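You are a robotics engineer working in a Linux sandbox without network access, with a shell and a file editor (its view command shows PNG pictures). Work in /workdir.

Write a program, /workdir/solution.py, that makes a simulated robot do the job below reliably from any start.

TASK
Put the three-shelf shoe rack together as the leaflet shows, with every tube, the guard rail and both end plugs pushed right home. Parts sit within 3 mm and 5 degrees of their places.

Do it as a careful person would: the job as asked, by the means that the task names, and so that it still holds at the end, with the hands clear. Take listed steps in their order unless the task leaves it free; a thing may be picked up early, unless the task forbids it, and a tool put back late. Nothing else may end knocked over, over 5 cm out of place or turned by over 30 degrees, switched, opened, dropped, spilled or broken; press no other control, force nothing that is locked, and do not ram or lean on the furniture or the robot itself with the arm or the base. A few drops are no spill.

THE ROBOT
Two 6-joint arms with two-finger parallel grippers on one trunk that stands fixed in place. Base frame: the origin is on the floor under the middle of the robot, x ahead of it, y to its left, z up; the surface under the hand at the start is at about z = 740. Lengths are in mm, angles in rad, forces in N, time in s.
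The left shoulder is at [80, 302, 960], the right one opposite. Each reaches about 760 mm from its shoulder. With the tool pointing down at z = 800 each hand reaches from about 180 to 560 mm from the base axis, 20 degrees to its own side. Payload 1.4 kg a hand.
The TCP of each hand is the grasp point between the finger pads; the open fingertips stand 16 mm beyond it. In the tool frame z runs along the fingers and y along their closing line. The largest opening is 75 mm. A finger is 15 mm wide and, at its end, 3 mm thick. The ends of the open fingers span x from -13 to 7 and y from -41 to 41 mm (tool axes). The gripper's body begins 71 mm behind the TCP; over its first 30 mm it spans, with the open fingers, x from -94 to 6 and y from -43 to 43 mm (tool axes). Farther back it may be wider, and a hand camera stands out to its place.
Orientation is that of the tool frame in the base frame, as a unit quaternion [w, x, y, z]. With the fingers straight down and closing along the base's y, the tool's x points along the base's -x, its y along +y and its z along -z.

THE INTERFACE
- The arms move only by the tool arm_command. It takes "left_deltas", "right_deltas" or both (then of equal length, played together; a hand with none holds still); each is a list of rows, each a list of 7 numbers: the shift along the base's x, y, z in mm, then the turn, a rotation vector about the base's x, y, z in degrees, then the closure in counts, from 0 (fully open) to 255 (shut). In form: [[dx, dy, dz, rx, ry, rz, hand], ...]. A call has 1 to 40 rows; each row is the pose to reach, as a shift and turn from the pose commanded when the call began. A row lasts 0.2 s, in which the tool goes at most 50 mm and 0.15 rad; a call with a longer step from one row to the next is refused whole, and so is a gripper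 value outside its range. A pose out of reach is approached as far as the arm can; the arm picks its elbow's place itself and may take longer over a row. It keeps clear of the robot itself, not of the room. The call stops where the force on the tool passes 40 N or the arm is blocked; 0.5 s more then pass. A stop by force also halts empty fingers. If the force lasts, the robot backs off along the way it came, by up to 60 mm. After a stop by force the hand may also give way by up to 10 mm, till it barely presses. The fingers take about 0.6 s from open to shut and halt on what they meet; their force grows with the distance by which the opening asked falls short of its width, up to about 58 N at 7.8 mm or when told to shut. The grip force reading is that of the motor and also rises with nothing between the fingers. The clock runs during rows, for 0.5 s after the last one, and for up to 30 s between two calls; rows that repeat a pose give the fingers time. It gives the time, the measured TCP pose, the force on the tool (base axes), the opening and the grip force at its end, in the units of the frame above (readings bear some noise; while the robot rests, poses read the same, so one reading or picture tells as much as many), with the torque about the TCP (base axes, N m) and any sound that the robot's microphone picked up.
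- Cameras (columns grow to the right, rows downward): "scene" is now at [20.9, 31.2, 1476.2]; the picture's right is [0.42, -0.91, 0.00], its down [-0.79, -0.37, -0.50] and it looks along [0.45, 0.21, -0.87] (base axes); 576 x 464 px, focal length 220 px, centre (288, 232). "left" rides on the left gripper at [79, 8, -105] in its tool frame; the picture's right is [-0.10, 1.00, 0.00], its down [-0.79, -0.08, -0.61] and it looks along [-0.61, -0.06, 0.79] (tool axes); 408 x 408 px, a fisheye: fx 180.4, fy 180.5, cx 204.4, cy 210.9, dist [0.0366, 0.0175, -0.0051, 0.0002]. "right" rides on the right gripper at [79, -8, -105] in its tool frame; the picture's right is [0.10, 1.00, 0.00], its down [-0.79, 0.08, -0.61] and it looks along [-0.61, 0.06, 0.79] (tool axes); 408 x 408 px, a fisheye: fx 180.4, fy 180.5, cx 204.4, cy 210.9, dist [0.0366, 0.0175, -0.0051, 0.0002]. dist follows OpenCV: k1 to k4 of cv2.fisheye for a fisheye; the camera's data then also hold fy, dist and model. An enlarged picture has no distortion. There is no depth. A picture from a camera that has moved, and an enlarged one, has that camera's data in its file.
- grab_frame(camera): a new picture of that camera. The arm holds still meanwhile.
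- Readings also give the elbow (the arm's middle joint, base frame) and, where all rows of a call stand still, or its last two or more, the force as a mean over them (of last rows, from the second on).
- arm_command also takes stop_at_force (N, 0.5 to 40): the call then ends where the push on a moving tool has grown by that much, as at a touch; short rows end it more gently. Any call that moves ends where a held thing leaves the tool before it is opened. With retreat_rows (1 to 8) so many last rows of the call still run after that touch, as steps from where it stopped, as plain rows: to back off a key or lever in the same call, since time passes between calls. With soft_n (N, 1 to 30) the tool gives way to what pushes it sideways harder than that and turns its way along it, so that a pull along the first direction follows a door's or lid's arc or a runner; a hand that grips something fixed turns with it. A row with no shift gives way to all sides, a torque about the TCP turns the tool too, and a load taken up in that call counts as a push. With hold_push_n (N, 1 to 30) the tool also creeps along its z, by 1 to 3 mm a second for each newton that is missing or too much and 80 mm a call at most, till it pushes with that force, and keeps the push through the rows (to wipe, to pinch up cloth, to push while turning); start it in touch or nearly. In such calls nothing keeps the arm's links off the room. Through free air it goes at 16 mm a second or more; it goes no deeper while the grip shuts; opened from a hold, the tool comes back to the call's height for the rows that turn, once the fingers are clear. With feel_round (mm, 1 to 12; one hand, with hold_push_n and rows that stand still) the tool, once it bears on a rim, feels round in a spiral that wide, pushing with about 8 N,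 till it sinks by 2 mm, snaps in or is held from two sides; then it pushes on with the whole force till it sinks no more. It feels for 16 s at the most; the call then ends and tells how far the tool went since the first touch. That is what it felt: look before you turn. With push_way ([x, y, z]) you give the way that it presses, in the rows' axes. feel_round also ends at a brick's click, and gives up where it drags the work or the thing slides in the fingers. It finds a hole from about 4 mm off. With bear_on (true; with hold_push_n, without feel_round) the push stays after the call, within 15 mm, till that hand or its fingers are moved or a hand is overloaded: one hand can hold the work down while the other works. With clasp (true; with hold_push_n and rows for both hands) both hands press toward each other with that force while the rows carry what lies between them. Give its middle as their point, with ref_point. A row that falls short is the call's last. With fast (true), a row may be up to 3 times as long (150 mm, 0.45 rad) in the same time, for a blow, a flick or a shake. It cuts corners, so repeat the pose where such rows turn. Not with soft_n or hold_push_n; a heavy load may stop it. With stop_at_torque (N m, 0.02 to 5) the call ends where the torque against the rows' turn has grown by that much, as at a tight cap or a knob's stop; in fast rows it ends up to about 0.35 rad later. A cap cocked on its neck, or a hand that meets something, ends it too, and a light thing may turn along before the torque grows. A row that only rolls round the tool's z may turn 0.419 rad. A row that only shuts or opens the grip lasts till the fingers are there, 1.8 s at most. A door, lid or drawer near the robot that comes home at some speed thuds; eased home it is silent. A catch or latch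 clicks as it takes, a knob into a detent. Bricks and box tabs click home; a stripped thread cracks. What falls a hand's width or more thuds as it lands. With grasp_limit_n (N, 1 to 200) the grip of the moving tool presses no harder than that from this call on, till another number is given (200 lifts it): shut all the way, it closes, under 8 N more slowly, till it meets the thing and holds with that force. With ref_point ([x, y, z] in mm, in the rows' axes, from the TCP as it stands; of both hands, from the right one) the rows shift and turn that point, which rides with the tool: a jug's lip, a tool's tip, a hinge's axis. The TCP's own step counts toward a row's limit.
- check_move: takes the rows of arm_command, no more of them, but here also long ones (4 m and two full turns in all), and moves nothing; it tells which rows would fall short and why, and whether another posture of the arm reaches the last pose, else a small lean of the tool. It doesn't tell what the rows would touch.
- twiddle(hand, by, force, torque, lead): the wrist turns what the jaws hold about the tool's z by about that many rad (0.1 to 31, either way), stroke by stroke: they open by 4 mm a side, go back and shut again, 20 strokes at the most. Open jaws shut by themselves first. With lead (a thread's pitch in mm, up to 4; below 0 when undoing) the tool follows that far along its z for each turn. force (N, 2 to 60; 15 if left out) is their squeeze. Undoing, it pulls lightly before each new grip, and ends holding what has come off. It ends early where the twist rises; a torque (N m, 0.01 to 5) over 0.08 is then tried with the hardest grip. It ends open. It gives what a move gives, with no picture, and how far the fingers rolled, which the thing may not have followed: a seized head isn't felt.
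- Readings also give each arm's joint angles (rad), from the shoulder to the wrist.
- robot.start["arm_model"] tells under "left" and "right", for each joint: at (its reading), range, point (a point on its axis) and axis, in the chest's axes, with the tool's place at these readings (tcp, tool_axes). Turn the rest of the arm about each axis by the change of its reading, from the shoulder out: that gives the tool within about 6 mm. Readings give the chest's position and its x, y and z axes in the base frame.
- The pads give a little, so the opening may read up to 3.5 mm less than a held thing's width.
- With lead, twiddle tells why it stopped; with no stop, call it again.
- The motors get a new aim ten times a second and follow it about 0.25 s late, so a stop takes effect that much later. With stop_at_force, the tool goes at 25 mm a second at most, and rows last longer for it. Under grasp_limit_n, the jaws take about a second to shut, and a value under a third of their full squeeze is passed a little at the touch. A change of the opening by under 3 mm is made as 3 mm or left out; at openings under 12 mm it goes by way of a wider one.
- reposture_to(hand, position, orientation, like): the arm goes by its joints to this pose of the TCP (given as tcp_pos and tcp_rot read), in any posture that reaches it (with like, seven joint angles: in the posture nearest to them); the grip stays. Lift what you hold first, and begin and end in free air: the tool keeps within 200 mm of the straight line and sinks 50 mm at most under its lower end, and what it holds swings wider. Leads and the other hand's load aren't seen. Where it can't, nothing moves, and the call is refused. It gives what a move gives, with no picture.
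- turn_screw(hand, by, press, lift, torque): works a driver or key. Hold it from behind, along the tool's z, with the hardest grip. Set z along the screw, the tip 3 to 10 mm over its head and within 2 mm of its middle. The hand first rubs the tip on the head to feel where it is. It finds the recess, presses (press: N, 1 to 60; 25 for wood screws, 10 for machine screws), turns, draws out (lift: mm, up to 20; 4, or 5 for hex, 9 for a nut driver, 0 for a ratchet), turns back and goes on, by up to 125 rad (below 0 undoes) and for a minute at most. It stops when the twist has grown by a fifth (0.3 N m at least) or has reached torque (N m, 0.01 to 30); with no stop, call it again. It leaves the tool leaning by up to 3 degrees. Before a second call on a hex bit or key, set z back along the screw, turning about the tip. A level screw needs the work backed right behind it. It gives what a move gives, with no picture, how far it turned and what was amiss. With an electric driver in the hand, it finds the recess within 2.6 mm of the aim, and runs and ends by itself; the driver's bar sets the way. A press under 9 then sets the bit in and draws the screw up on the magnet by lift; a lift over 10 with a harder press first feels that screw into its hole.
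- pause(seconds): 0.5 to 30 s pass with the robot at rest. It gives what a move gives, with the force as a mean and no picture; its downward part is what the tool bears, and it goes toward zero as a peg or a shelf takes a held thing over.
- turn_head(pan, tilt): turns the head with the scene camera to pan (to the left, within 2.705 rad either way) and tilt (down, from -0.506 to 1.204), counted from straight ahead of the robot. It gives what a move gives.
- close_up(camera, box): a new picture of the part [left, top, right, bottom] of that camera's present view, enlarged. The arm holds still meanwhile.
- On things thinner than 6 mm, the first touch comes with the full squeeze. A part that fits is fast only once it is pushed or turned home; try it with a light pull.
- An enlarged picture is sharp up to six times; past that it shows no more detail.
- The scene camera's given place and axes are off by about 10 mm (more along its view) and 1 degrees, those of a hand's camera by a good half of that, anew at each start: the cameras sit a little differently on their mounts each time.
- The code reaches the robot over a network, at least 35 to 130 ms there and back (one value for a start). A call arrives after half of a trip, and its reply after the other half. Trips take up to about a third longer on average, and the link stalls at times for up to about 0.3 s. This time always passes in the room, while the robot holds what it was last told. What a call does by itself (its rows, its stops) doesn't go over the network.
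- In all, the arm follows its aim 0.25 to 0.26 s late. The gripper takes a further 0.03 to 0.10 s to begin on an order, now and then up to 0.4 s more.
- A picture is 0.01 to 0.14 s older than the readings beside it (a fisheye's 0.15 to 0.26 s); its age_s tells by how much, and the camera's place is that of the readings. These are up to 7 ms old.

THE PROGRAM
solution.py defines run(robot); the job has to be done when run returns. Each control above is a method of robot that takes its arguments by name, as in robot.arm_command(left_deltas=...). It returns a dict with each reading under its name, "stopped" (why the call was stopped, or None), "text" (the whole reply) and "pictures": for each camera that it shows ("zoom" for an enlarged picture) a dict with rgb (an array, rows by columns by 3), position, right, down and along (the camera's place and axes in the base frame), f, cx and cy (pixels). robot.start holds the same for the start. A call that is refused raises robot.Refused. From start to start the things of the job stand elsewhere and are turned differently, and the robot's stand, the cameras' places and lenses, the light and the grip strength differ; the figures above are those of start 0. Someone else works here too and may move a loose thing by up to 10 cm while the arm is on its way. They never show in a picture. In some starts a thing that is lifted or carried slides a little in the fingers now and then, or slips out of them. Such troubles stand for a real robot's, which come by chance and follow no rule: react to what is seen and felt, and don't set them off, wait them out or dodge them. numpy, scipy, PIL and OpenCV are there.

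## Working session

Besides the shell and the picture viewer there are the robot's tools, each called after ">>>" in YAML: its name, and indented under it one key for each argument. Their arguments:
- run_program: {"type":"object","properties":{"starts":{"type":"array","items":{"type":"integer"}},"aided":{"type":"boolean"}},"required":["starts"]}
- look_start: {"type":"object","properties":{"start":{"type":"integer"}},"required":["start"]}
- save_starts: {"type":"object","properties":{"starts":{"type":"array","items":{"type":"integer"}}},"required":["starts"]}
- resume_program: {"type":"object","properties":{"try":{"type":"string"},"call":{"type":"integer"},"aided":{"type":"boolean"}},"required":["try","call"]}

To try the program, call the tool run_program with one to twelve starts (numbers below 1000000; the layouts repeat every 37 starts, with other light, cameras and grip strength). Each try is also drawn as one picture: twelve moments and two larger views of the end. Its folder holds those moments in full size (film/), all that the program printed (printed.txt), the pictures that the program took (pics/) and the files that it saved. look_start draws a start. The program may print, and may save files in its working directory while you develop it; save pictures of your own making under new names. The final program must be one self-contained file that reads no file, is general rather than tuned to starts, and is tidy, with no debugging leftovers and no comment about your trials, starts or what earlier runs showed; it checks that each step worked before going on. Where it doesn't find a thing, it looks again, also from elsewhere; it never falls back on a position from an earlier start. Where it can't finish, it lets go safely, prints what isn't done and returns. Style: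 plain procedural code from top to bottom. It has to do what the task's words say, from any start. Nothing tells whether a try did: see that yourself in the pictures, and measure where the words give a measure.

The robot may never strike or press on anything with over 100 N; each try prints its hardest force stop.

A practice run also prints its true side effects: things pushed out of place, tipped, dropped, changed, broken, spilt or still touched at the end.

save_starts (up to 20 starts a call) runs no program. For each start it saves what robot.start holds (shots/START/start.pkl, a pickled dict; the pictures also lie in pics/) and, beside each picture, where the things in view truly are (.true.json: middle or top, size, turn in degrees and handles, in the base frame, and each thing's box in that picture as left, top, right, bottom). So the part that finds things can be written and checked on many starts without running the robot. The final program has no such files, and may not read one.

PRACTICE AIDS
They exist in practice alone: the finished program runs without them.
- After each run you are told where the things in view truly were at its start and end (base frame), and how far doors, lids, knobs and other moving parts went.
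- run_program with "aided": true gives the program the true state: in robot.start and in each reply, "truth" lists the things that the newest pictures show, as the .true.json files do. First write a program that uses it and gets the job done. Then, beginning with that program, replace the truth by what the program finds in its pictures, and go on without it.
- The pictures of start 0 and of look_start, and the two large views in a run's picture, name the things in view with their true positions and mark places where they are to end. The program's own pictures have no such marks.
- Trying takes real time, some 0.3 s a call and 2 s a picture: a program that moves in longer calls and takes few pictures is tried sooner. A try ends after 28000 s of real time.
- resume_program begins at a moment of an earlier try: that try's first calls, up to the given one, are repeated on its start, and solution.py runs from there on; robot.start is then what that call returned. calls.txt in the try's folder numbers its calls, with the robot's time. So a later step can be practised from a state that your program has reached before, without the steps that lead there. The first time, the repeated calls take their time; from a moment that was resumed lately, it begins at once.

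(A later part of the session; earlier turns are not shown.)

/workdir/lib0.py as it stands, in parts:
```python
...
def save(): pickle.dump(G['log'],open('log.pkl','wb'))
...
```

>>> run_program:
  starts: [500,501,502,503,504,505,506,507,509,510,511,530]

```text
start 500: the program ran to its end; ended at 1129 s after 596 calls; force stops 0; side effects: none; picture: runs/073_start500/film.png
truly, at the start (base frame, mm): printed rack shelf middle [615.0, 331.0, 759.0], turned -90.0 degrees; printed rack shelf middle [521.0, 741.0, 759.0], turned 0.0 degrees; printed rack shelf middle [500.0, -70.0, 759.0], turned 0.0 degrees; upright rack tube middle [365.0, 284.0, 833.0], turned -90.0 degrees; upright rack tube middle [365.0, 233.0, 833.0], turned -90.0 degrees; upright rack tube middle [365.0, 181.0, 833.0], turned -90.0 degrees; upright rack tube middle [365.0, 128.0, 833.0], turned -90.0 degrees; upright rack tube middle [421.0, 284.0, 833.0], turned -90.0 degrees; upright rack tube middle [421.0, 232.0, 833.0], turned -90.0 degrees; upright rack tube middle [421.0, 181.0, 833.0], turned -90.0 degrees; upright rack tube middle [421.0, 128.0, 833.0], turned -90.0 degrees; stiff rack panel middle [314.0, 455.0, 812.0], turned -90.0 degrees; stiff rack panel middle [351.0, 455.0, 812.0], turned -90.0 degrees; stiff rack panel middle [388.0, 455.0, 812.0], turned -90.0 degrees; stiff rack panel middle [425.0, 455.0, 812.0], turned -90.0 degrees; rack end plug middle [315.0, 250.0, 766.0], turned -90.0 degrees
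truly, at the end (base frame, mm): printed rack shelf middle [581.0, 303.0, 759.0], turned -90.0 degrees; printed rack shelf middle [582.0, 303.0, 926.0], turned -90.0 degrees; printed rack shelf middle [583.0, 303.0, 1093.0], turned -90.0 degrees; stiff rack panel middle [582.0, 515.0, 839.0], turned 180.0 degrees; stiff rack panel middle [583.0, 514.0, 1006.0], turned 180.0 degrees; stiff rack panel middle [582.0, 91.0, 1006.0], turned -180.0 degrees; stiff rack panel middle [581.0, 91.0, 839.0], turned 180.0 degrees; rack end plug middle [469.0, 91.0, 1110.0], turned -77.0 degrees; rack end plug middle [469.0, 514.0, 1110.0], turned -32.0 degrees; bent guard rail middle [697.0, 302.0, 1134.0], turned -90.0 degrees; small red t-shirt middle [471.0, -315.0, 776.0], its own corners (two of the hem, then the upper outer ends) [[475.0, -394.0, 745.0], [467.0, -322.0, 745.0], [569.0, -266.0, 745.0], [394.0, -370.0, 745.0]], the middle of its top edge [494.0, -231.0, 749.0], 20% lying open; washing basket middle [480.0, -318.0, 785.0], turned 0.0 degrees
The rack is put together.

start 501: the program ran to its end; ended at 1168 s after 623 calls; force stops 0; side effects: none; picture: runs/073_start501/film.png
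truly, at the start (base frame, mm): printed rack shelf middle [595.0, 340.0, 759.0], turned -90.0 degrees; printed rack shelf middle [500.0, 750.0, 759.0], turned 0.0 degrees; printed rack shelf middle [465.0, -61.0, 759.0], turned -1.0 degrees; upright rack tube middle [359.0, 294.0, 833.0], turned -90.0 degrees; upright rack tube middle [359.0, 243.0, 833.0], turned -90.0 degrees; upright rack tube middle [359.0, 191.0, 833.0], turned -90.0 degrees; upright rack tube middle [359.0, 138.0, 833.0], turned -90.0 degrees; upright rack tube middle [415.0, 294.0, 833.0], turned -90.0 degrees; upright rack tube middle [415.0, 242.0, 833.0], turned -90.0 degrees; upright rack tube middle [415.0, 191.0, 833.0], turned -90.0 degrees; upright rack tube middle [415.0, 138.0, 833.0], turned -90.0 degrees; stiff rack panel middle [309.0, 465.0, 812.0], turned -90.0 degrees; stiff rack panel middle [346.0, 465.0, 812.0], turned -90.0 degrees; stiff rack panel middle [383.0, 465.0, 812.0], turned -90.0 degrees; stiff rack panel middle [420.0, 465.0, 812.0], turned -90.0 degrees; rack end plug middle [309.0, 260.0, 766.0], turned -90.0 degrees
truly, at the end (base frame, mm): printed rack shelf middle [563.0, 297.0, 759.0], turned -91.0 degrees; printed rack shelf middle [564.0, 297.0, 926.0], turned -91.0 degrees; printed rack shelf middle [565.0, 297.0, 1093.0], turned -91.0 degrees; stiff rack panel middle [566.0, 509.0, 839.0], turned 179.0 degrees; stiff rack panel middle [567.0, 508.0, 1006.0], turned 179.0 degrees; stiff rack panel middle [562.0, 85.0, 1006.0], turned 179.0 degrees; stiff rack panel middle [562.0, 85.0, 839.0], turned 180.0 degrees; rack end plug middle [449.0, 86.0, 1110.0], turned -78.0 degrees; rack end plug middle [453.0, 509.0, 1110.0], turned -34.0 degrees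; bent guard rail middle [679.0, 295.0, 1134.0], turned -91.0 degrees; small red t-shirt middle [471.0, -315.0, 776.0], its own corners (two of the hem, then the upper outer ends) [[475.0, -394.0, 745.0], [467.0, -322.0, 745.0], [569.0, -266.0, 745.0], [394.0, -370.0, 745.0]], the middle of its top edge [494.0, -231.0, 749.0], 20% lying open; washing basket middle [480.0, -318.0, 785.0], turned 0.0 degrees
The rack is put together.

start 502: the program ran to its end; ended at 1096 s after 585 calls; force stops 0; side effects: none; picture: runs/073_start502/film.png
truly, at the start (base frame, mm): printed rack shelf middle [595.0, 340.0, 759.0], turned -90.0 degrees; printed rack shelf middle [500.0, 750.0, 759.0], turned 0.0 degrees; printed rack shelf middle [497.0, -60.0, 759.0], turned 1.0 degrees; upright rack tube middle [359.0, 294.0, 833.0], turned -90.0 degrees; upright rack tube middle [359.0, 243.0, 833.0], turned -90.0 degrees; upright rack tube middle [359.0, 191.0, 833.0], turned -90.0 degrees; upright rack tube middle [359.0, 138.0, 833.0], turned -90.0 degrees; upright rack tube middle [415.0, 294.0, 833.0], turned -90.0 degrees; upright rack tube middle [415.0, 242.0, 833.0], turned -90.0 degrees; upright rack tube middle [415.0, 191.0, 833.0], turned -90.0 degrees; upright rack tube middle [415.0, 138.0, 833.0], turned -90.0 degrees; stiff rack panel middle [309.0, 465.0, 812.0], turned -90.0 degrees; stiff rack panel middle [346.0, 465.0, 812.0], turned -90.0 degrees; stiff rack panel middle [383.0, 465.0, 812.0], turned -90.0 degrees; stiff rack panel middle [420.0, 465.0, 812.0], turned -90.0 degrees; rack end plug middle [309.0, 260.0, 766.0], turned -90.0 degrees
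truly, at the end (base frame, mm): printed rack shelf middle [589.0, 293.0, 759.0], turned -91.0 degrees; printed rack shelf middle [589.0, 292.0, 926.0], turned -91.0 degrees; printed rack shelf middle [589.0, 291.0, 1093.0], turned -91.0 degrees; stiff rack panel middle [591.0, 504.0, 839.0], turned 179.0 degrees; stiff rack panel middle [587.0, 81.0, 1006.0], turned 179.0 degrees; stiff rack panel middle [591.0, 503.0, 1006.0], turned 179.0 degrees; stiff rack panel middle [586.0, 81.0, 839.0], turned 179.0 degrees; rack end plug middle [473.0, 81.0, 1110.0], turned -69.0 degrees; rack end plug middle [478.0, 504.0, 1110.0], turned -20.0 degrees; bent guard rail middle [703.0, 290.0, 1134.0], turned -91.0 degrees; small red t-shirt middle [471.0, -315.0, 776.0], its own corners (two of the hem, then the upper outer ends) [[475.0, -394.0, 745.0], [467.0, -322.0, 745.0], [569.0, -266.0, 745.0], [394.0, -370.0, 745.0]], the middle of its top edge [494.0, -231.0, 749.0], 20% lying open; washing basket middle [480.0, -318.0, 785.0], turned 0.0 degrees
The rack is put together.

start 503: the program ran to its end; ended at 1145 s after 609 calls; force stops 0; side effects: none; picture: runs/073_start503/film.png
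truly, at the start (base frame, mm): printed rack shelf middle [595.0, 340.0, 759.0], turned -90.0 degrees; printed rack shelf middle [548.0, 777.0, 759.0], turned -2.0 degrees; printed rack shelf middle [500.0, -70.0, 759.0], turned 0.0 degrees; upright rack tube middle [359.0, 294.0, 833.0], turned -90.0 degrees; upright rack tube middle [359.0, 243.0, 833.0], turned -90.0 degrees; upright rack tube middle [359.0, 191.0, 833.0], turned -90.0 degrees; upright rack tube middle [359.0, 138.0, 833.0], turned -90.0 degrees; upright rack tube middle [415.0, 294.0, 833.0], turned -90.0 degrees; upright rack tube middle [415.0, 242.0, 833.0], turned -90.0 degrees; upright rack tube middle [415.0, 191.0, 833.0], turned -90.0 degrees; upright rack tube middle [415.0, 138.0, 833.0], turned -90.0 degrees; stiff rack panel middle [309.0, 465.0, 812.0], turned -90.0 degrees; stiff rack panel middle [346.0, 465.0, 812.0], turned -90.0 degrees; stiff rack panel middle [383.0, 465.0, 812.0], turned -90.0 degrees; stiff rack panel middle [420.0, 465.0, 812.0], turned -90.0 degrees; rack end plug middle [309.0, 260.0, 766.0], turned -90.0 degrees
truly, at the end (base frame, mm): printed rack shelf middle [584.0, 304.0, 759.0], turned -90.0 degrees; printed rack shelf middle [585.0, 304.0, 926.0], turned -90.0 degrees; printed rack shelf middle [585.0, 304.0, 1093.0], turned -90.0 degrees; stiff rack panel middle [583.0, 515.0, 839.0], turned -180.0 degrees; stiff rack panel middle [586.0, 92.0, 1006.0], turned -180.0 degrees; stiff rack panel middle [584.0, 516.0, 1006.0], turned -180.0 degrees; stiff rack panel middle [586.0, 92.0, 839.0], turned -180.0 degrees; rack end plug middle [473.0, 91.0, 1110.0], turned -75.0 degrees; rack end plug middle [470.0, 514.0, 1110.0], turned -18.0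 degrees; bent guard rail middle [699.0, 304.0, 1134.0], turned -90.0 degrees; small red t-shirt middle [471.0, -315.0, 776.0], its own corners (two of the hem, then the upper outer ends) [[475.0, -394.0, 745.0], [467.0, -322.0, 745.0], [569.0, -266.0, 745.0], [394.0, -370.0, 745.0]], the middle of its top edge [494.0, -231.0, 749.0], 20% lying open; washing basket middle [480.0, -318.0, 785.0], turned 0.0 degrees
The rack is put together.

start 504: the program ran to its end; ended at 1207 s after 634 calls; force stops 0; side effects: none; picture: runs/073_start504/film.png
truly, at the start (base frame, mm): printed rack shelf middle [501.0, 351.0, 759.0], turned -90.0 degrees; printed rack shelf middle [404.0, 760.0, 759.0], turned 0.0 degrees; printed rack shelf middle [384.0, -66.0, 759.0], turned -1.0 degrees; upright rack tube middle [259.0, 295.0, 833.0], turned -90.0 degrees; upright rack tube middle [259.0, 243.0, 833.0], turned -90.0 degrees; upright rack tube middle [259.0, 191.0, 833.0], turned -90.0 degrees; upright rack tube middle [259.0, 139.0, 833.0], turned -90.0 degrees; upright rack tube middle [315.0, 295.0, 833.0], turned -90.0 degrees; upright rack tube middle [315.0, 243.0, 833.0], turned -90.0 degrees; upright rack tube middle [315.0, 191.0, 833.0], turned -90.0 degrees; upright rack tube middle [315.0, 139.0, 833.0], turned -90.0 degrees; stiff rack panel middle [209.0, 466.0, 812.0], turned -90.0 degrees; stiff rack panel middle [246.0, 466.0, 812.0], turned -90.0 degrees; stiff rack panel middle [283.0, 466.0, 812.0], turned -90.0 degrees; stiff rack panel middle [320.0, 466.0, 812.0], turned -90.0 degrees; rack end plug middle [209.0, 261.0, 766.0], turned -90.0 degrees
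truly, at the end (base frame, mm): printed rack shelf middle [517.0, 298.0, 759.0], turned -90.0 degrees; printed rack shelf middle [518.0, 297.0, 926.0], turned -90.0 degrees; printed rack shelf middle [518.0, 296.0, 1093.0], turned -90.0 degrees; upright rack tube middle [633.0, 87.0, 842.0], turned -91.0 degrees; upright rack tube middle [630.0, 509.0, 842.0], turned -37.0 degrees; upright rack tube middle [633.0, 86.0, 1009.0], turned -53.0 degrees; upright rack tube middle [405.0, 85.0, 1009.0], turned -84.0 degrees; upright rack tube middle [405.0, 85.0, 842.0], turned -106.0 degrees; upright rack tube middle [402.0, 508.0, 842.0], turned -58.0 degrees; upright rack tube middle [631.0, 509.0, 1009.0], turned -30.0 degrees; upright rack tube middle [403.0, 507.0, 1009.0], turned -40.0 degrees; stiff rack panel middle [516.0, 509.0, 839.0], turned -180.0 degrees; stiff rack panel middle [519.0, 85.0, 1006.0], turned -180.0 degrees; stiff rack panel middle [516.0, 509.0, 1006.0], turned -180.0 degrees; stiff rack panel middle [519.0, 86.0, 839.0], turned -180.0 degrees; rack end plug middle [403.0, 507.0, 1110.0], turned 4.0 degrees
The rack is put together.

start 505: the program ran to its end; ended at 1118 s after 593 calls; force stops 0; side effects: none; picture: runs/073_start505/film.png
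truly, at the start (base frame, mm): printed rack shelf middle [595.0, 344.0, 759.0], turned -91.0 degrees; printed rack shelf middle [507.0, 756.0, 759.0], turned -1.0 degrees; printed rack shelf middle [500.0, -70.0, 759.0], turned 0.0 degrees; upright rack tube middle [363.0, 292.0, 833.0], turned -90.0 degrees; upright rack tube middle [363.0, 241.0, 833.0], turned -90.0 degrees; upright rack tube middle [363.0, 189.0, 833.0], turned -90.0 degrees; upright rack tube middle [364.0, 136.0, 833.0], turned -90.0 degrees; upright rack tube middle [419.0, 293.0, 833.0], turned -90.0 degrees; upright rack tube middle [419.0, 241.0, 833.0], turned -90.0 degrees; upright rack tube middle [419.0, 189.0, 833.0], turned -90.0 degrees; upright rack tube middle [420.0, 137.0, 833.0], turned -90.0 degrees; stiff rack panel middle [312.0, 463.0, 812.0], turned -90.0 degrees; stiff rack panel middle [349.0, 463.0, 812.0], turned -90.0 degrees; stiff rack panel middle [386.0, 463.0, 812.0], turned -90.0 degrees; stiff rack panel middle [423.0, 463.0, 812.0], turned -90.0 degrees; rack end plug middle [313.0, 258.0, 766.0], turned -90.0 degrees
truly, at the end (base frame, mm): printed rack shelf middle [586.0, 295.0, 759.0], turned -91.0 degrees; printed rack shelf middle [587.0, 295.0, 926.0], turned -91.0 degrees; printed rack shelf middle [587.0, 295.0, 1093.0], turned -91.0 degrees; stiff rack panel middle [591.0, 507.0, 839.0], turned 179.0 degrees; stiff rack panel middle [591.0, 507.0, 1006.0], turned 179.0 degrees; stiff rack panel middle [581.0, 84.0, 1006.0], turned 179.0 degrees; stiff rack panel middle [581.0, 83.0, 839.0], turned 179.0 degrees; rack end plug middle [478.0, 509.0, 1110.0], turned -22.0 degrees; rack end plug middle [468.0, 86.0, 1110.0], turned -61.0 degrees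; bent guard rail middle [701.0, 292.0, 1134.0], turned -91.0 degrees; small red t-shirt middle [471.0, -315.0, 776.0], its own corners (two of the hem, then the upper outer ends) [[475.0, -394.0, 745.0], [467.0, -322.0, 745.0], [569.0, -266.0, 745.0], [394.0, -370.0, 745.0]], the middle of its top edge [494.0, -231.0, 749.0], 20% lying open; washing basket middle [480.0, -318.0, 785.0], turned 0.0 degrees
The rack is put together.

start 506: the program ran to its end; ended at 1117 s after 602 calls; force stops 0; side effects: none; picture: runs/073_start506/film.png
truly, at the start (base frame, mm): printed rack shelf middle [658.0, 362.0, 759.0], turned -89.0 degrees; printed rack shelf middle [553.0, 770.0, 759.0], turned 1.0 degrees; printed rack shelf middle [565.0, -58.0, 759.0], turned 0.0 degrees; upright rack tube middle [409.0, 294.0, 833.0], turned -90.0 degrees; upright rack tube middle [409.0, 243.0, 833.0], turned -90.0 degrees; upright rack tube middle [409.0, 191.0, 833.0], turned -90.0 degrees; upright rack tube middle [409.0, 138.0, 833.0], turned -90.0 degrees; upright rack tube middle [465.0, 294.0, 833.0], turned -90.0 degrees; upright rack tube middle [465.0, 242.0, 833.0], turned -90.0 degrees; upright rack tube middle [465.0, 191.0, 833.0], turned -90.0 degrees; upright rack tube middle [465.0, 138.0, 833.0], turned -90.0 degrees; stiff rack panel middle [359.0, 465.0, 812.0], turned -90.0 degrees; stiff rack panel middle [396.0, 465.0, 812.0], turned -90.0 degrees; stiff rack panel middle [433.0, 465.0, 812.0], turned -90.0 degrees; stiff rack panel middle [470.0, 465.0, 812.0], turned -90.0 degrees; rack end plug middle [359.0, 260.0, 766.0], turned -90.0 degrees
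truly, at the end (base frame, mm): printed rack shelf middle [616.0, 297.0, 759.0], turned -90.0 degrees; printed rack shelf middle [617.0, 296.0, 926.0], turned -90.0 degrees; printed rack shelf middle [618.0, 296.0, 1093.0], turned -90.0 degrees; stiff rack panel middle [615.0, 508.0, 839.0], turned -180.0 degrees; stiff rack panel middle [616.0, 508.0, 1006.0], turned -180.0 degrees; stiff rack panel middle [619.0, 85.0, 1006.0], turned -179.0 degrees; stiff rack panel middle [618.0, 85.0, 839.0], turned -180.0 degrees; rack end plug middle [502.0, 507.0, 1110.0], turned -67.0 degrees; rack end plug middle [505.0, 84.0, 1110.0], turned -95.0 degrees; bent guard rail middle [732.0, 297.0, 1134.0], turned -90.0 degrees; small red t-shirt middle [521.0, -315.0, 776.0], its own corners (two of the hem, then the upper outer ends) [[525.0, -394.0, 745.0], [517.0, -322.0, 745.0], [619.0, -266.0, 745.0], [444.0, -370.0, 745.0]], the middle of its top edge [544.0, -231.0, 749.0], 20% lying open
The rack is put together.

start 507: the program ran to its end; ended at 1092 s after 588 calls; force stops 0; side effects: none; picture: runs/073_start507/film.png
truly, at the start (base frame, mm): printed rack shelf middle [603.0, 346.0, 759.0], turned -90.0 degrees; printed rack shelf middle [511.0, 757.0, 759.0], turned 0.0 degrees; printed rack shelf middle [500.0, -70.0, 759.0], turned 0.0 degrees; upright rack tube middle [359.0, 294.0, 833.0], turned -90.0 degrees; upright rack tube middle [359.0, 243.0, 833.0], turned -90.0 degrees; upright rack tube middle [359.0, 191.0, 833.0], turned -90.0 degrees; upright rack tube middle [359.0, 138.0, 833.0], turned -90.0 degrees; upright rack tube middle [415.0, 294.0, 833.0], turned -90.0 degrees; upright rack tube middle [415.0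, 242.0, 833.0], turned -90.0 degrees; upright rack tube middle [415.0, 191.0, 833.0], turned -90.0 degrees; upright rack tube middle [415.0, 138.0, 833.0], turned -90.0 degrees; stiff rack panel middle [309.0, 465.0, 812.0], turned -90.0 degrees; stiff rack panel middle [346.0, 465.0, 812.0], turned -90.0 degrees; stiff rack panel middle [383.0, 465.0, 812.0], turned -90.0 degrees; stiff rack panel middle [420.0, 465.0, 812.0], turned -90.0 degrees; rack end plug middle [309.0, 260.0, 766.0], turned -90.0 degrees
truly, at the end (base frame, mm): printed rack shelf middle [569.0, 312.0, 759.0], turned -89.0 degrees; printed rack shelf middle [570.0, 313.0, 926.0], turned -89.0 degrees; printed rack shelf middle [570.0, 313.0, 1093.0], turned -89.0 degrees; stiff rack panel middle [566.0, 524.0, 839.0], turned -179.0 degrees; stiff rack panel middle [567.0, 524.0, 1006.0], turned -179.0 degrees; stiff rack panel middle [574.0, 102.0, 1006.0], turned -179.0 degrees; stiff rack panel middle [573.0, 101.0, 839.0], turned -179.0 degrees; rack end plug middle [459.0, 99.0, 1110.0], turned -75.0 degrees; rack end plug middle [453.0, 522.0, 1110.0], turned -29.0 degrees; bent guard rail middle [684.0, 314.0, 1134.0], turned -89.0 degrees; small red t-shirt middle [471.0, -315.0, 776.0], its own corners (two of the hem, then the upper outer ends) [[475.0, -394.0, 745.0], [467.0, -322.0, 745.0], [569.0, -266.0, 745.0], [394.0, -370.0, 745.0]], the middle of its top edge [494.0, -231.0, 749.0], 20% lying open; washing basket middle [480.0, -318.0, 785.0], turned 0.0 degrees
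The rack is put together.

start 509: the program ran to its end; ended at 1077 s after 577 calls; force stops 0; side effects: none; picture: runs/073_start509/film.png
truly, at the start (base frame, mm): printed rack shelf middle [595.0, 340.0, 759.0], turned -90.0 degrees; printed rack shelf middle [500.0, 750.0, 759.0], turned 0.0 degrees; printed rack shelf middle [486.0, -64.0, 759.0], turned 0.0 degrees; upright rack tube middle [358.0, 300.0, 833.0], turned -92.0 degrees; upright rack tube middle [357.0, 249.0, 833.0], turned -92.0 degrees; upright rack tube middle [355.0, 197.0, 833.0], turned -92.0 degrees; upright rack tube middle [354.0, 145.0, 833.0], turned -92.0 degrees; upright rack tube middle [414.0, 299.0, 833.0], turned -92.0 degrees; upright rack tube middle [413.0, 247.0, 833.0], turned -92.0 degrees; upright rack tube middle [411.0, 195.0, 833.0], turned -92.0 degrees; upright rack tube middle [410.0, 143.0, 833.0], turned -92.0 degrees; stiff rack panel middle [313.0, 472.0, 812.0], turned -92.0 degrees; stiff rack panel middle [350.0, 471.0, 812.0], turned -92.0 degrees; stiff rack panel middle [387.0, 470.0, 812.0], turned -92.0 degrees; stiff rack panel middle [424.0, 469.0, 812.0], turned -92.0 degrees; rack end plug middle [307.0, 267.0, 766.0], turned -92.0 degrees
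truly, at the end (base frame, mm): printed rack shelf middle [574.0, 300.0, 759.0], turned -92.0 degrees; printed rack shelf middle [575.0, 299.0, 926.0], turned -92.0 degrees; printed rack shelf middle [576.0, 299.0, 1093.0], turned -92.0 degrees; stiff rack panel middle [581.0, 511.0, 839.0], turned 178.0 degrees; stiff rack panel middle [582.0, 511.0, 1006.0], turned 178.0 degrees; stiff rack panel middle [569.0, 88.0, 1006.0], turned 178.0 degrees; stiff rack panel middle [569.0, 88.0, 839.0], turned 178.0 degrees; rack end plug middle [468.0, 514.0, 1110.0], turned -25.0 degrees; rack end plug middle [456.0, 91.0, 1110.0], turned -80.0 degrees; bent guard rail middle [690.0, 296.0, 1134.0], turned -92.0 degrees; small red t-shirt middle [471.0, -315.0, 776.0], its own corners (two of the hem, then the upper outer ends) [[475.0, -394.0, 745.0], [467.0, -322.0, 745.0], [569.0, -266.0, 745.0], [394.0, -370.0, 745.0]], the middle of its top edge [494.0, -231.0, 749.0], 20% lying open; washing basket middle [480.0, -318.0, 785.0], turned 0.0 degrees
The rack is put together.

start 510: the program ran to its end; ended at 1109 s after 609 calls; force stops 0; side effects: none; picture: runs/073_start510/film.png
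truly, at the start (base frame, mm): printed rack shelf middle [601.0, 351.0, 759.0], turned -92.0 degrees; printed rack shelf middle [523.0, 764.0, 759.0], turned -2.0 degrees; printed rack shelf middle [488.0, -62.0, 759.0], turned 0.0 degrees; upright rack tube middle [359.0, 294.0, 833.0], turned -90.0 degrees; upright rack tube middle [359.0, 243.0, 833.0], turned -90.0 degrees; upright rack tube middle [359.0, 191.0, 833.0], turned -90.0 degrees; upright rack tube middle [359.0, 138.0, 833.0], turned -90.0 degrees; upright rack tube middle [415.0, 294.0, 833.0], turned -90.0 degrees; upright rack tube middle [415.0, 242.0, 833.0], turned -90.0 degrees; upright rack tube middle [415.0, 191.0, 833.0], turned -90.0 degrees; upright rack tube middle [415.0, 138.0, 833.0], turned -90.0 degrees; stiff rack panel middle [309.0, 465.0, 812.0], turned -90.0 degrees; stiff rack panel middle [346.0, 465.0, 812.0], turned -90.0 degrees; stiff rack panel middle [383.0, 465.0, 812.0], turned -90.0 degrees; stiff rack panel middle [420.0, 465.0, 812.0], turned -90.0 degrees; rack end plug middle [309.0, 260.0, 766.0], turned -90.0 degrees
truly, at the end (base frame, mm): printed rack shelf middle [588.0, 294.0, 759.0], turned -91.0 degrees; printed rack shelf middle [588.0, 294.0, 926.0], turned -91.0 degrees; printed rack shelf middle [589.0, 295.0, 1093.0], turned -91.0 degrees; upright rack tube middle [477.0, 508.0, 1009.0], turned -51.0 degrees; stiff rack panel middle [591.0, 506.0, 839.0], turned 179.0 degrees; stiff rack panel middle [586.0, 83.0, 1006.0], turned 179.0 degrees; stiff rack panel middle [591.0, 507.0, 1006.0], turned 179.0 degrees; stiff rack panel middle [586.0, 82.0, 839.0], turned 179.0 degrees; rack end plug middle [478.0, 508.0, 1110.0], turned -22.0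 degrees; rack end plug middle [472.0, 85.0, 1110.0], turned -63.0 degrees; bent guard rail middle [703.0, 293.0, 1134.0], turned -91.0 degrees; small red t-shirt middle [471.0, -315.0, 776.0], its own corners (two of the hem, then the upper outer ends) [[475.0, -394.0, 745.0], [467.0, -322.0, 745.0], [569.0, -266.0, 745.0], [394.0, -370.0, 745.0]], the middle of its top edge [494.0, -231.0, 749.0], 20% lying open; washing basket middle [480.0, -318.0, 785.0], turned 0.0 degrees
The rack is put together.

start 511: the program ran to its end; ended at 1102 s after 575 calls; force stops 0; side effects: none; picture: runs/073_start511/film.png
truly, at the start (base frame, mm): printed rack shelf middle [628.0, 332.0, 759.0], turned -89.0 degrees; printed rack shelf middle [528.0, 741.0, 759.0], turned 1.0 degrees; printed rack shelf middle [503.0, -64.0, 759.0], turned 0.0 degrees; upright rack tube middle [359.0, 294.0, 833.0], turned -90.0 degrees; upright rack tube middle [359.0, 243.0, 833.0], turned -90.0 degrees; upright rack tube middle [359.0, 191.0, 833.0], turned -90.0 degrees; upright rack tube middle [359.0, 138.0, 833.0], turned -90.0 degrees; upright rack tube middle [415.0, 294.0, 833.0], turned -90.0 degrees; upright rack tube middle [415.0, 242.0, 833.0], turned -90.0 degrees; upright rack tube middle [415.0, 191.0, 833.0], turned -90.0 degrees; upright rack tube middle [415.0, 138.0, 833.0], turned -90.0 degrees; stiff rack panel middle [309.0, 465.0, 812.0], turned -90.0 degrees; stiff rack panel middle [346.0, 465.0, 812.0], turned -90.0 degrees; stiff rack panel middle [383.0, 465.0, 812.0], turned -90.0 degrees; stiff rack panel middle [420.0, 465.0, 812.0], turned -90.0 degrees; rack end plug middle [309.0, 260.0, 766.0], turned -90.0 degrees
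truly, at the end (base frame, mm): printed rack shelf middle [579.0, 307.0, 759.0], turned -90.0 degrees; printed rack shelf middle [579.0, 306.0, 926.0], turned -90.0 degrees; printed rack shelf middle [580.0, 306.0, 1093.0], turned -90.0 degrees; stiff rack panel middle [580.0, 518.0, 839.0], turned 180.0 degrees; stiff rack panel middle [580.0, 517.0, 1006.0], turned 179.0 degrees; stiff rack panel middle [578.0, 94.0, 1006.0], turned 180.0 degrees; stiff rack panel middle [578.0, 95.0, 839.0], turned 180.0 degrees; rack end plug middle [467.0, 518.0, 1110.0], turned -21.0 degrees; rack end plug middle [464.0, 95.0, 1110.0], turned -76.0 degrees; bent guard rail middle [694.0, 305.0, 1134.0], turned -90.0 degrees; small red t-shirt middle [471.0, -315.0, 776.0], its own corners (two of the hem, then the upper outer ends) [[475.0, -394.0, 745.0], [467.0, -322.0, 745.0], [569.0, -266.0, 745.0], [394.0, -370.0, 745.0]], the middle of its top edge [494.0, -231.0, 749.0], 20% lying open; washing basket middle [480.0, -318.0, 785.0], turned 0.0 degrees
The rack is put together.

start 530: the program ran to its end; ended at 1156 s after 636 calls; force stops 0; side effects: none; picture: runs/073_start530/film.png
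truly, at the start (base frame, mm): printed rack shelf middle [664.0, 364.0, 759.0], turned -88.0 degrees; printed rack shelf middle [555.0, 771.0, 759.0], turned 2.0 degrees; printed rack shelf middle [536.0, -66.0, 759.0], turned -1.0 degrees; upright rack tube middle [411.0, 291.0, 833.0], turned -91.0 degrees; upright rack tube middle [410.0, 240.0, 833.0], turned -91.0 degrees; upright rack tube middle [409.0, 188.0, 833.0], turned -91.0 degrees; upright rack tube middle [408.0, 135.0, 833.0], turned -91.0 degrees; upright rack tube middle [467.0, 290.0, 833.0], turned -91.0 degrees; upright rack tube middle [466.0, 238.0, 833.0], turned -91.0 degrees; upright rack tube middle [465.0, 186.0, 833.0], turned -91.0 degrees; upright rack tube middle [464.0, 134.0, 833.0], turned -91.0 degrees; stiff rack panel middle [365.0, 463.0, 812.0], turned -91.0 degrees; stiff rack panel middle [402.0, 462.0, 812.0], turned -91.0 degrees; stiff rack panel middle [439.0, 461.0, 812.0], turned -91.0 degrees; stiff rack panel middle [476.0, 461.0, 812.0], turned -91.0 degrees; rack end plug middle [361.0, 258.0, 766.0], turned -91.0 degrees
truly, at the end (base frame, mm): printed rack shelf middle [620.0, 292.0, 759.0], turned -90.0 degrees; printed rack shelf middle [620.0, 293.0, 926.0], turned -90.0 degrees; printed rack shelf middle [621.0, 294.0, 1093.0], turned -90.0 degrees; stiff rack panel middle [621.0, 504.0, 839.0], turned 180.0 degrees; stiff rack panel middle [622.0, 505.0, 1006.0], turned 180.0 degrees; stiff rack panel middle [619.0, 81.0, 1006.0], turned 180.0 degrees; stiff rack panel middle [620.0, 81.0, 839.0], turned 180.0 degrees; rack end plug middle [505.0, 83.0, 1110.0], turned -97.0 degrees; rack end plug middle [508.0, 506.0, 1110.0], turned -56.0 degrees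; bent guard rail middle [735.0, 293.0, 1134.0], turned -90.0 degrees; small red t-shirt middle [521.0, -315.0, 776.0], its own corners (two of the hem, then the upper outer ends) [[525.0, -394.0, 745.0], [517.0, -322.0, 745.0], [619.0, -266.0, 745.0], [444.0, -370.0, 745.0]], the middle of its top edge [544.0, -231.0, 749.0], 20% lying open
The rack is put together.
```

```bash
cd /workdir && cmp solution.py tmp/final_073.py && cmp solution.py runs/073_start504/solution.py && echo same; ls runs/073_start504/film; python3 - <<'E'
from PIL import Image
im=Image.open('/workdir/runs/073_start504/film.png'); print(im.size)
im.crop((0,600,1280,1000)).resize((1920,600),Image.LANCZOS).save('/workdir/tmp/a.png')
E
```

```text
same
00_0s.png
01_33s.png
02_84s.png
03_134s.png
04_192s.png
05_276s.png
06_434s.png
07_595s.png
08_699s.png
09_834s.png
10_1028s.png
11_1207s.png
(1280, 1000)
```

View /workdir/tmp/a.png

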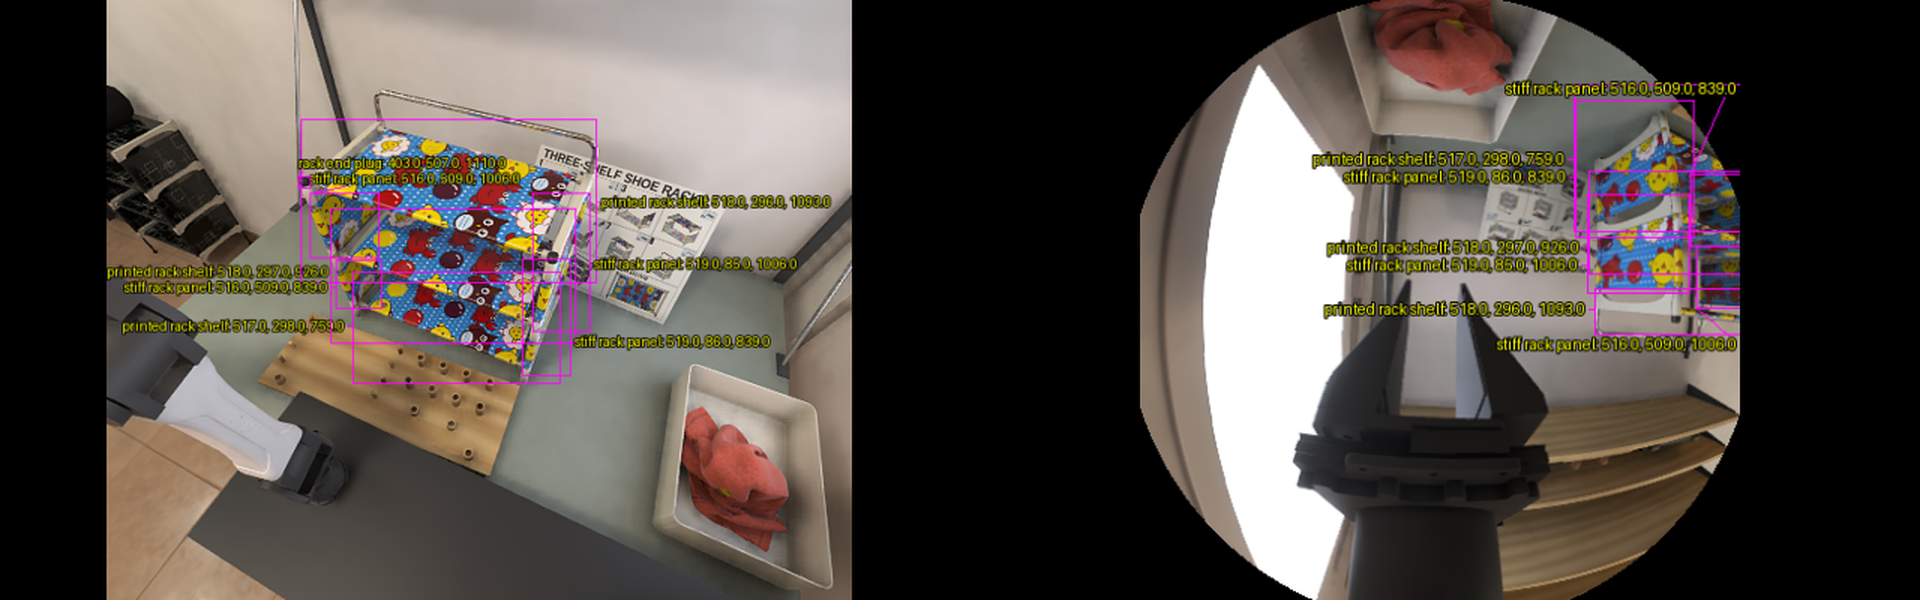

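```bash
cd /workdir && cmp solution.py tmp/final_073.py && echo same && python3 -m py_compile solution.py && wc -l solution.py && grep -n "open(\|pickle\|np.load\|imread\|imwrite\|truth" solution.py | head
```

```text
same
2845 solution.py
```

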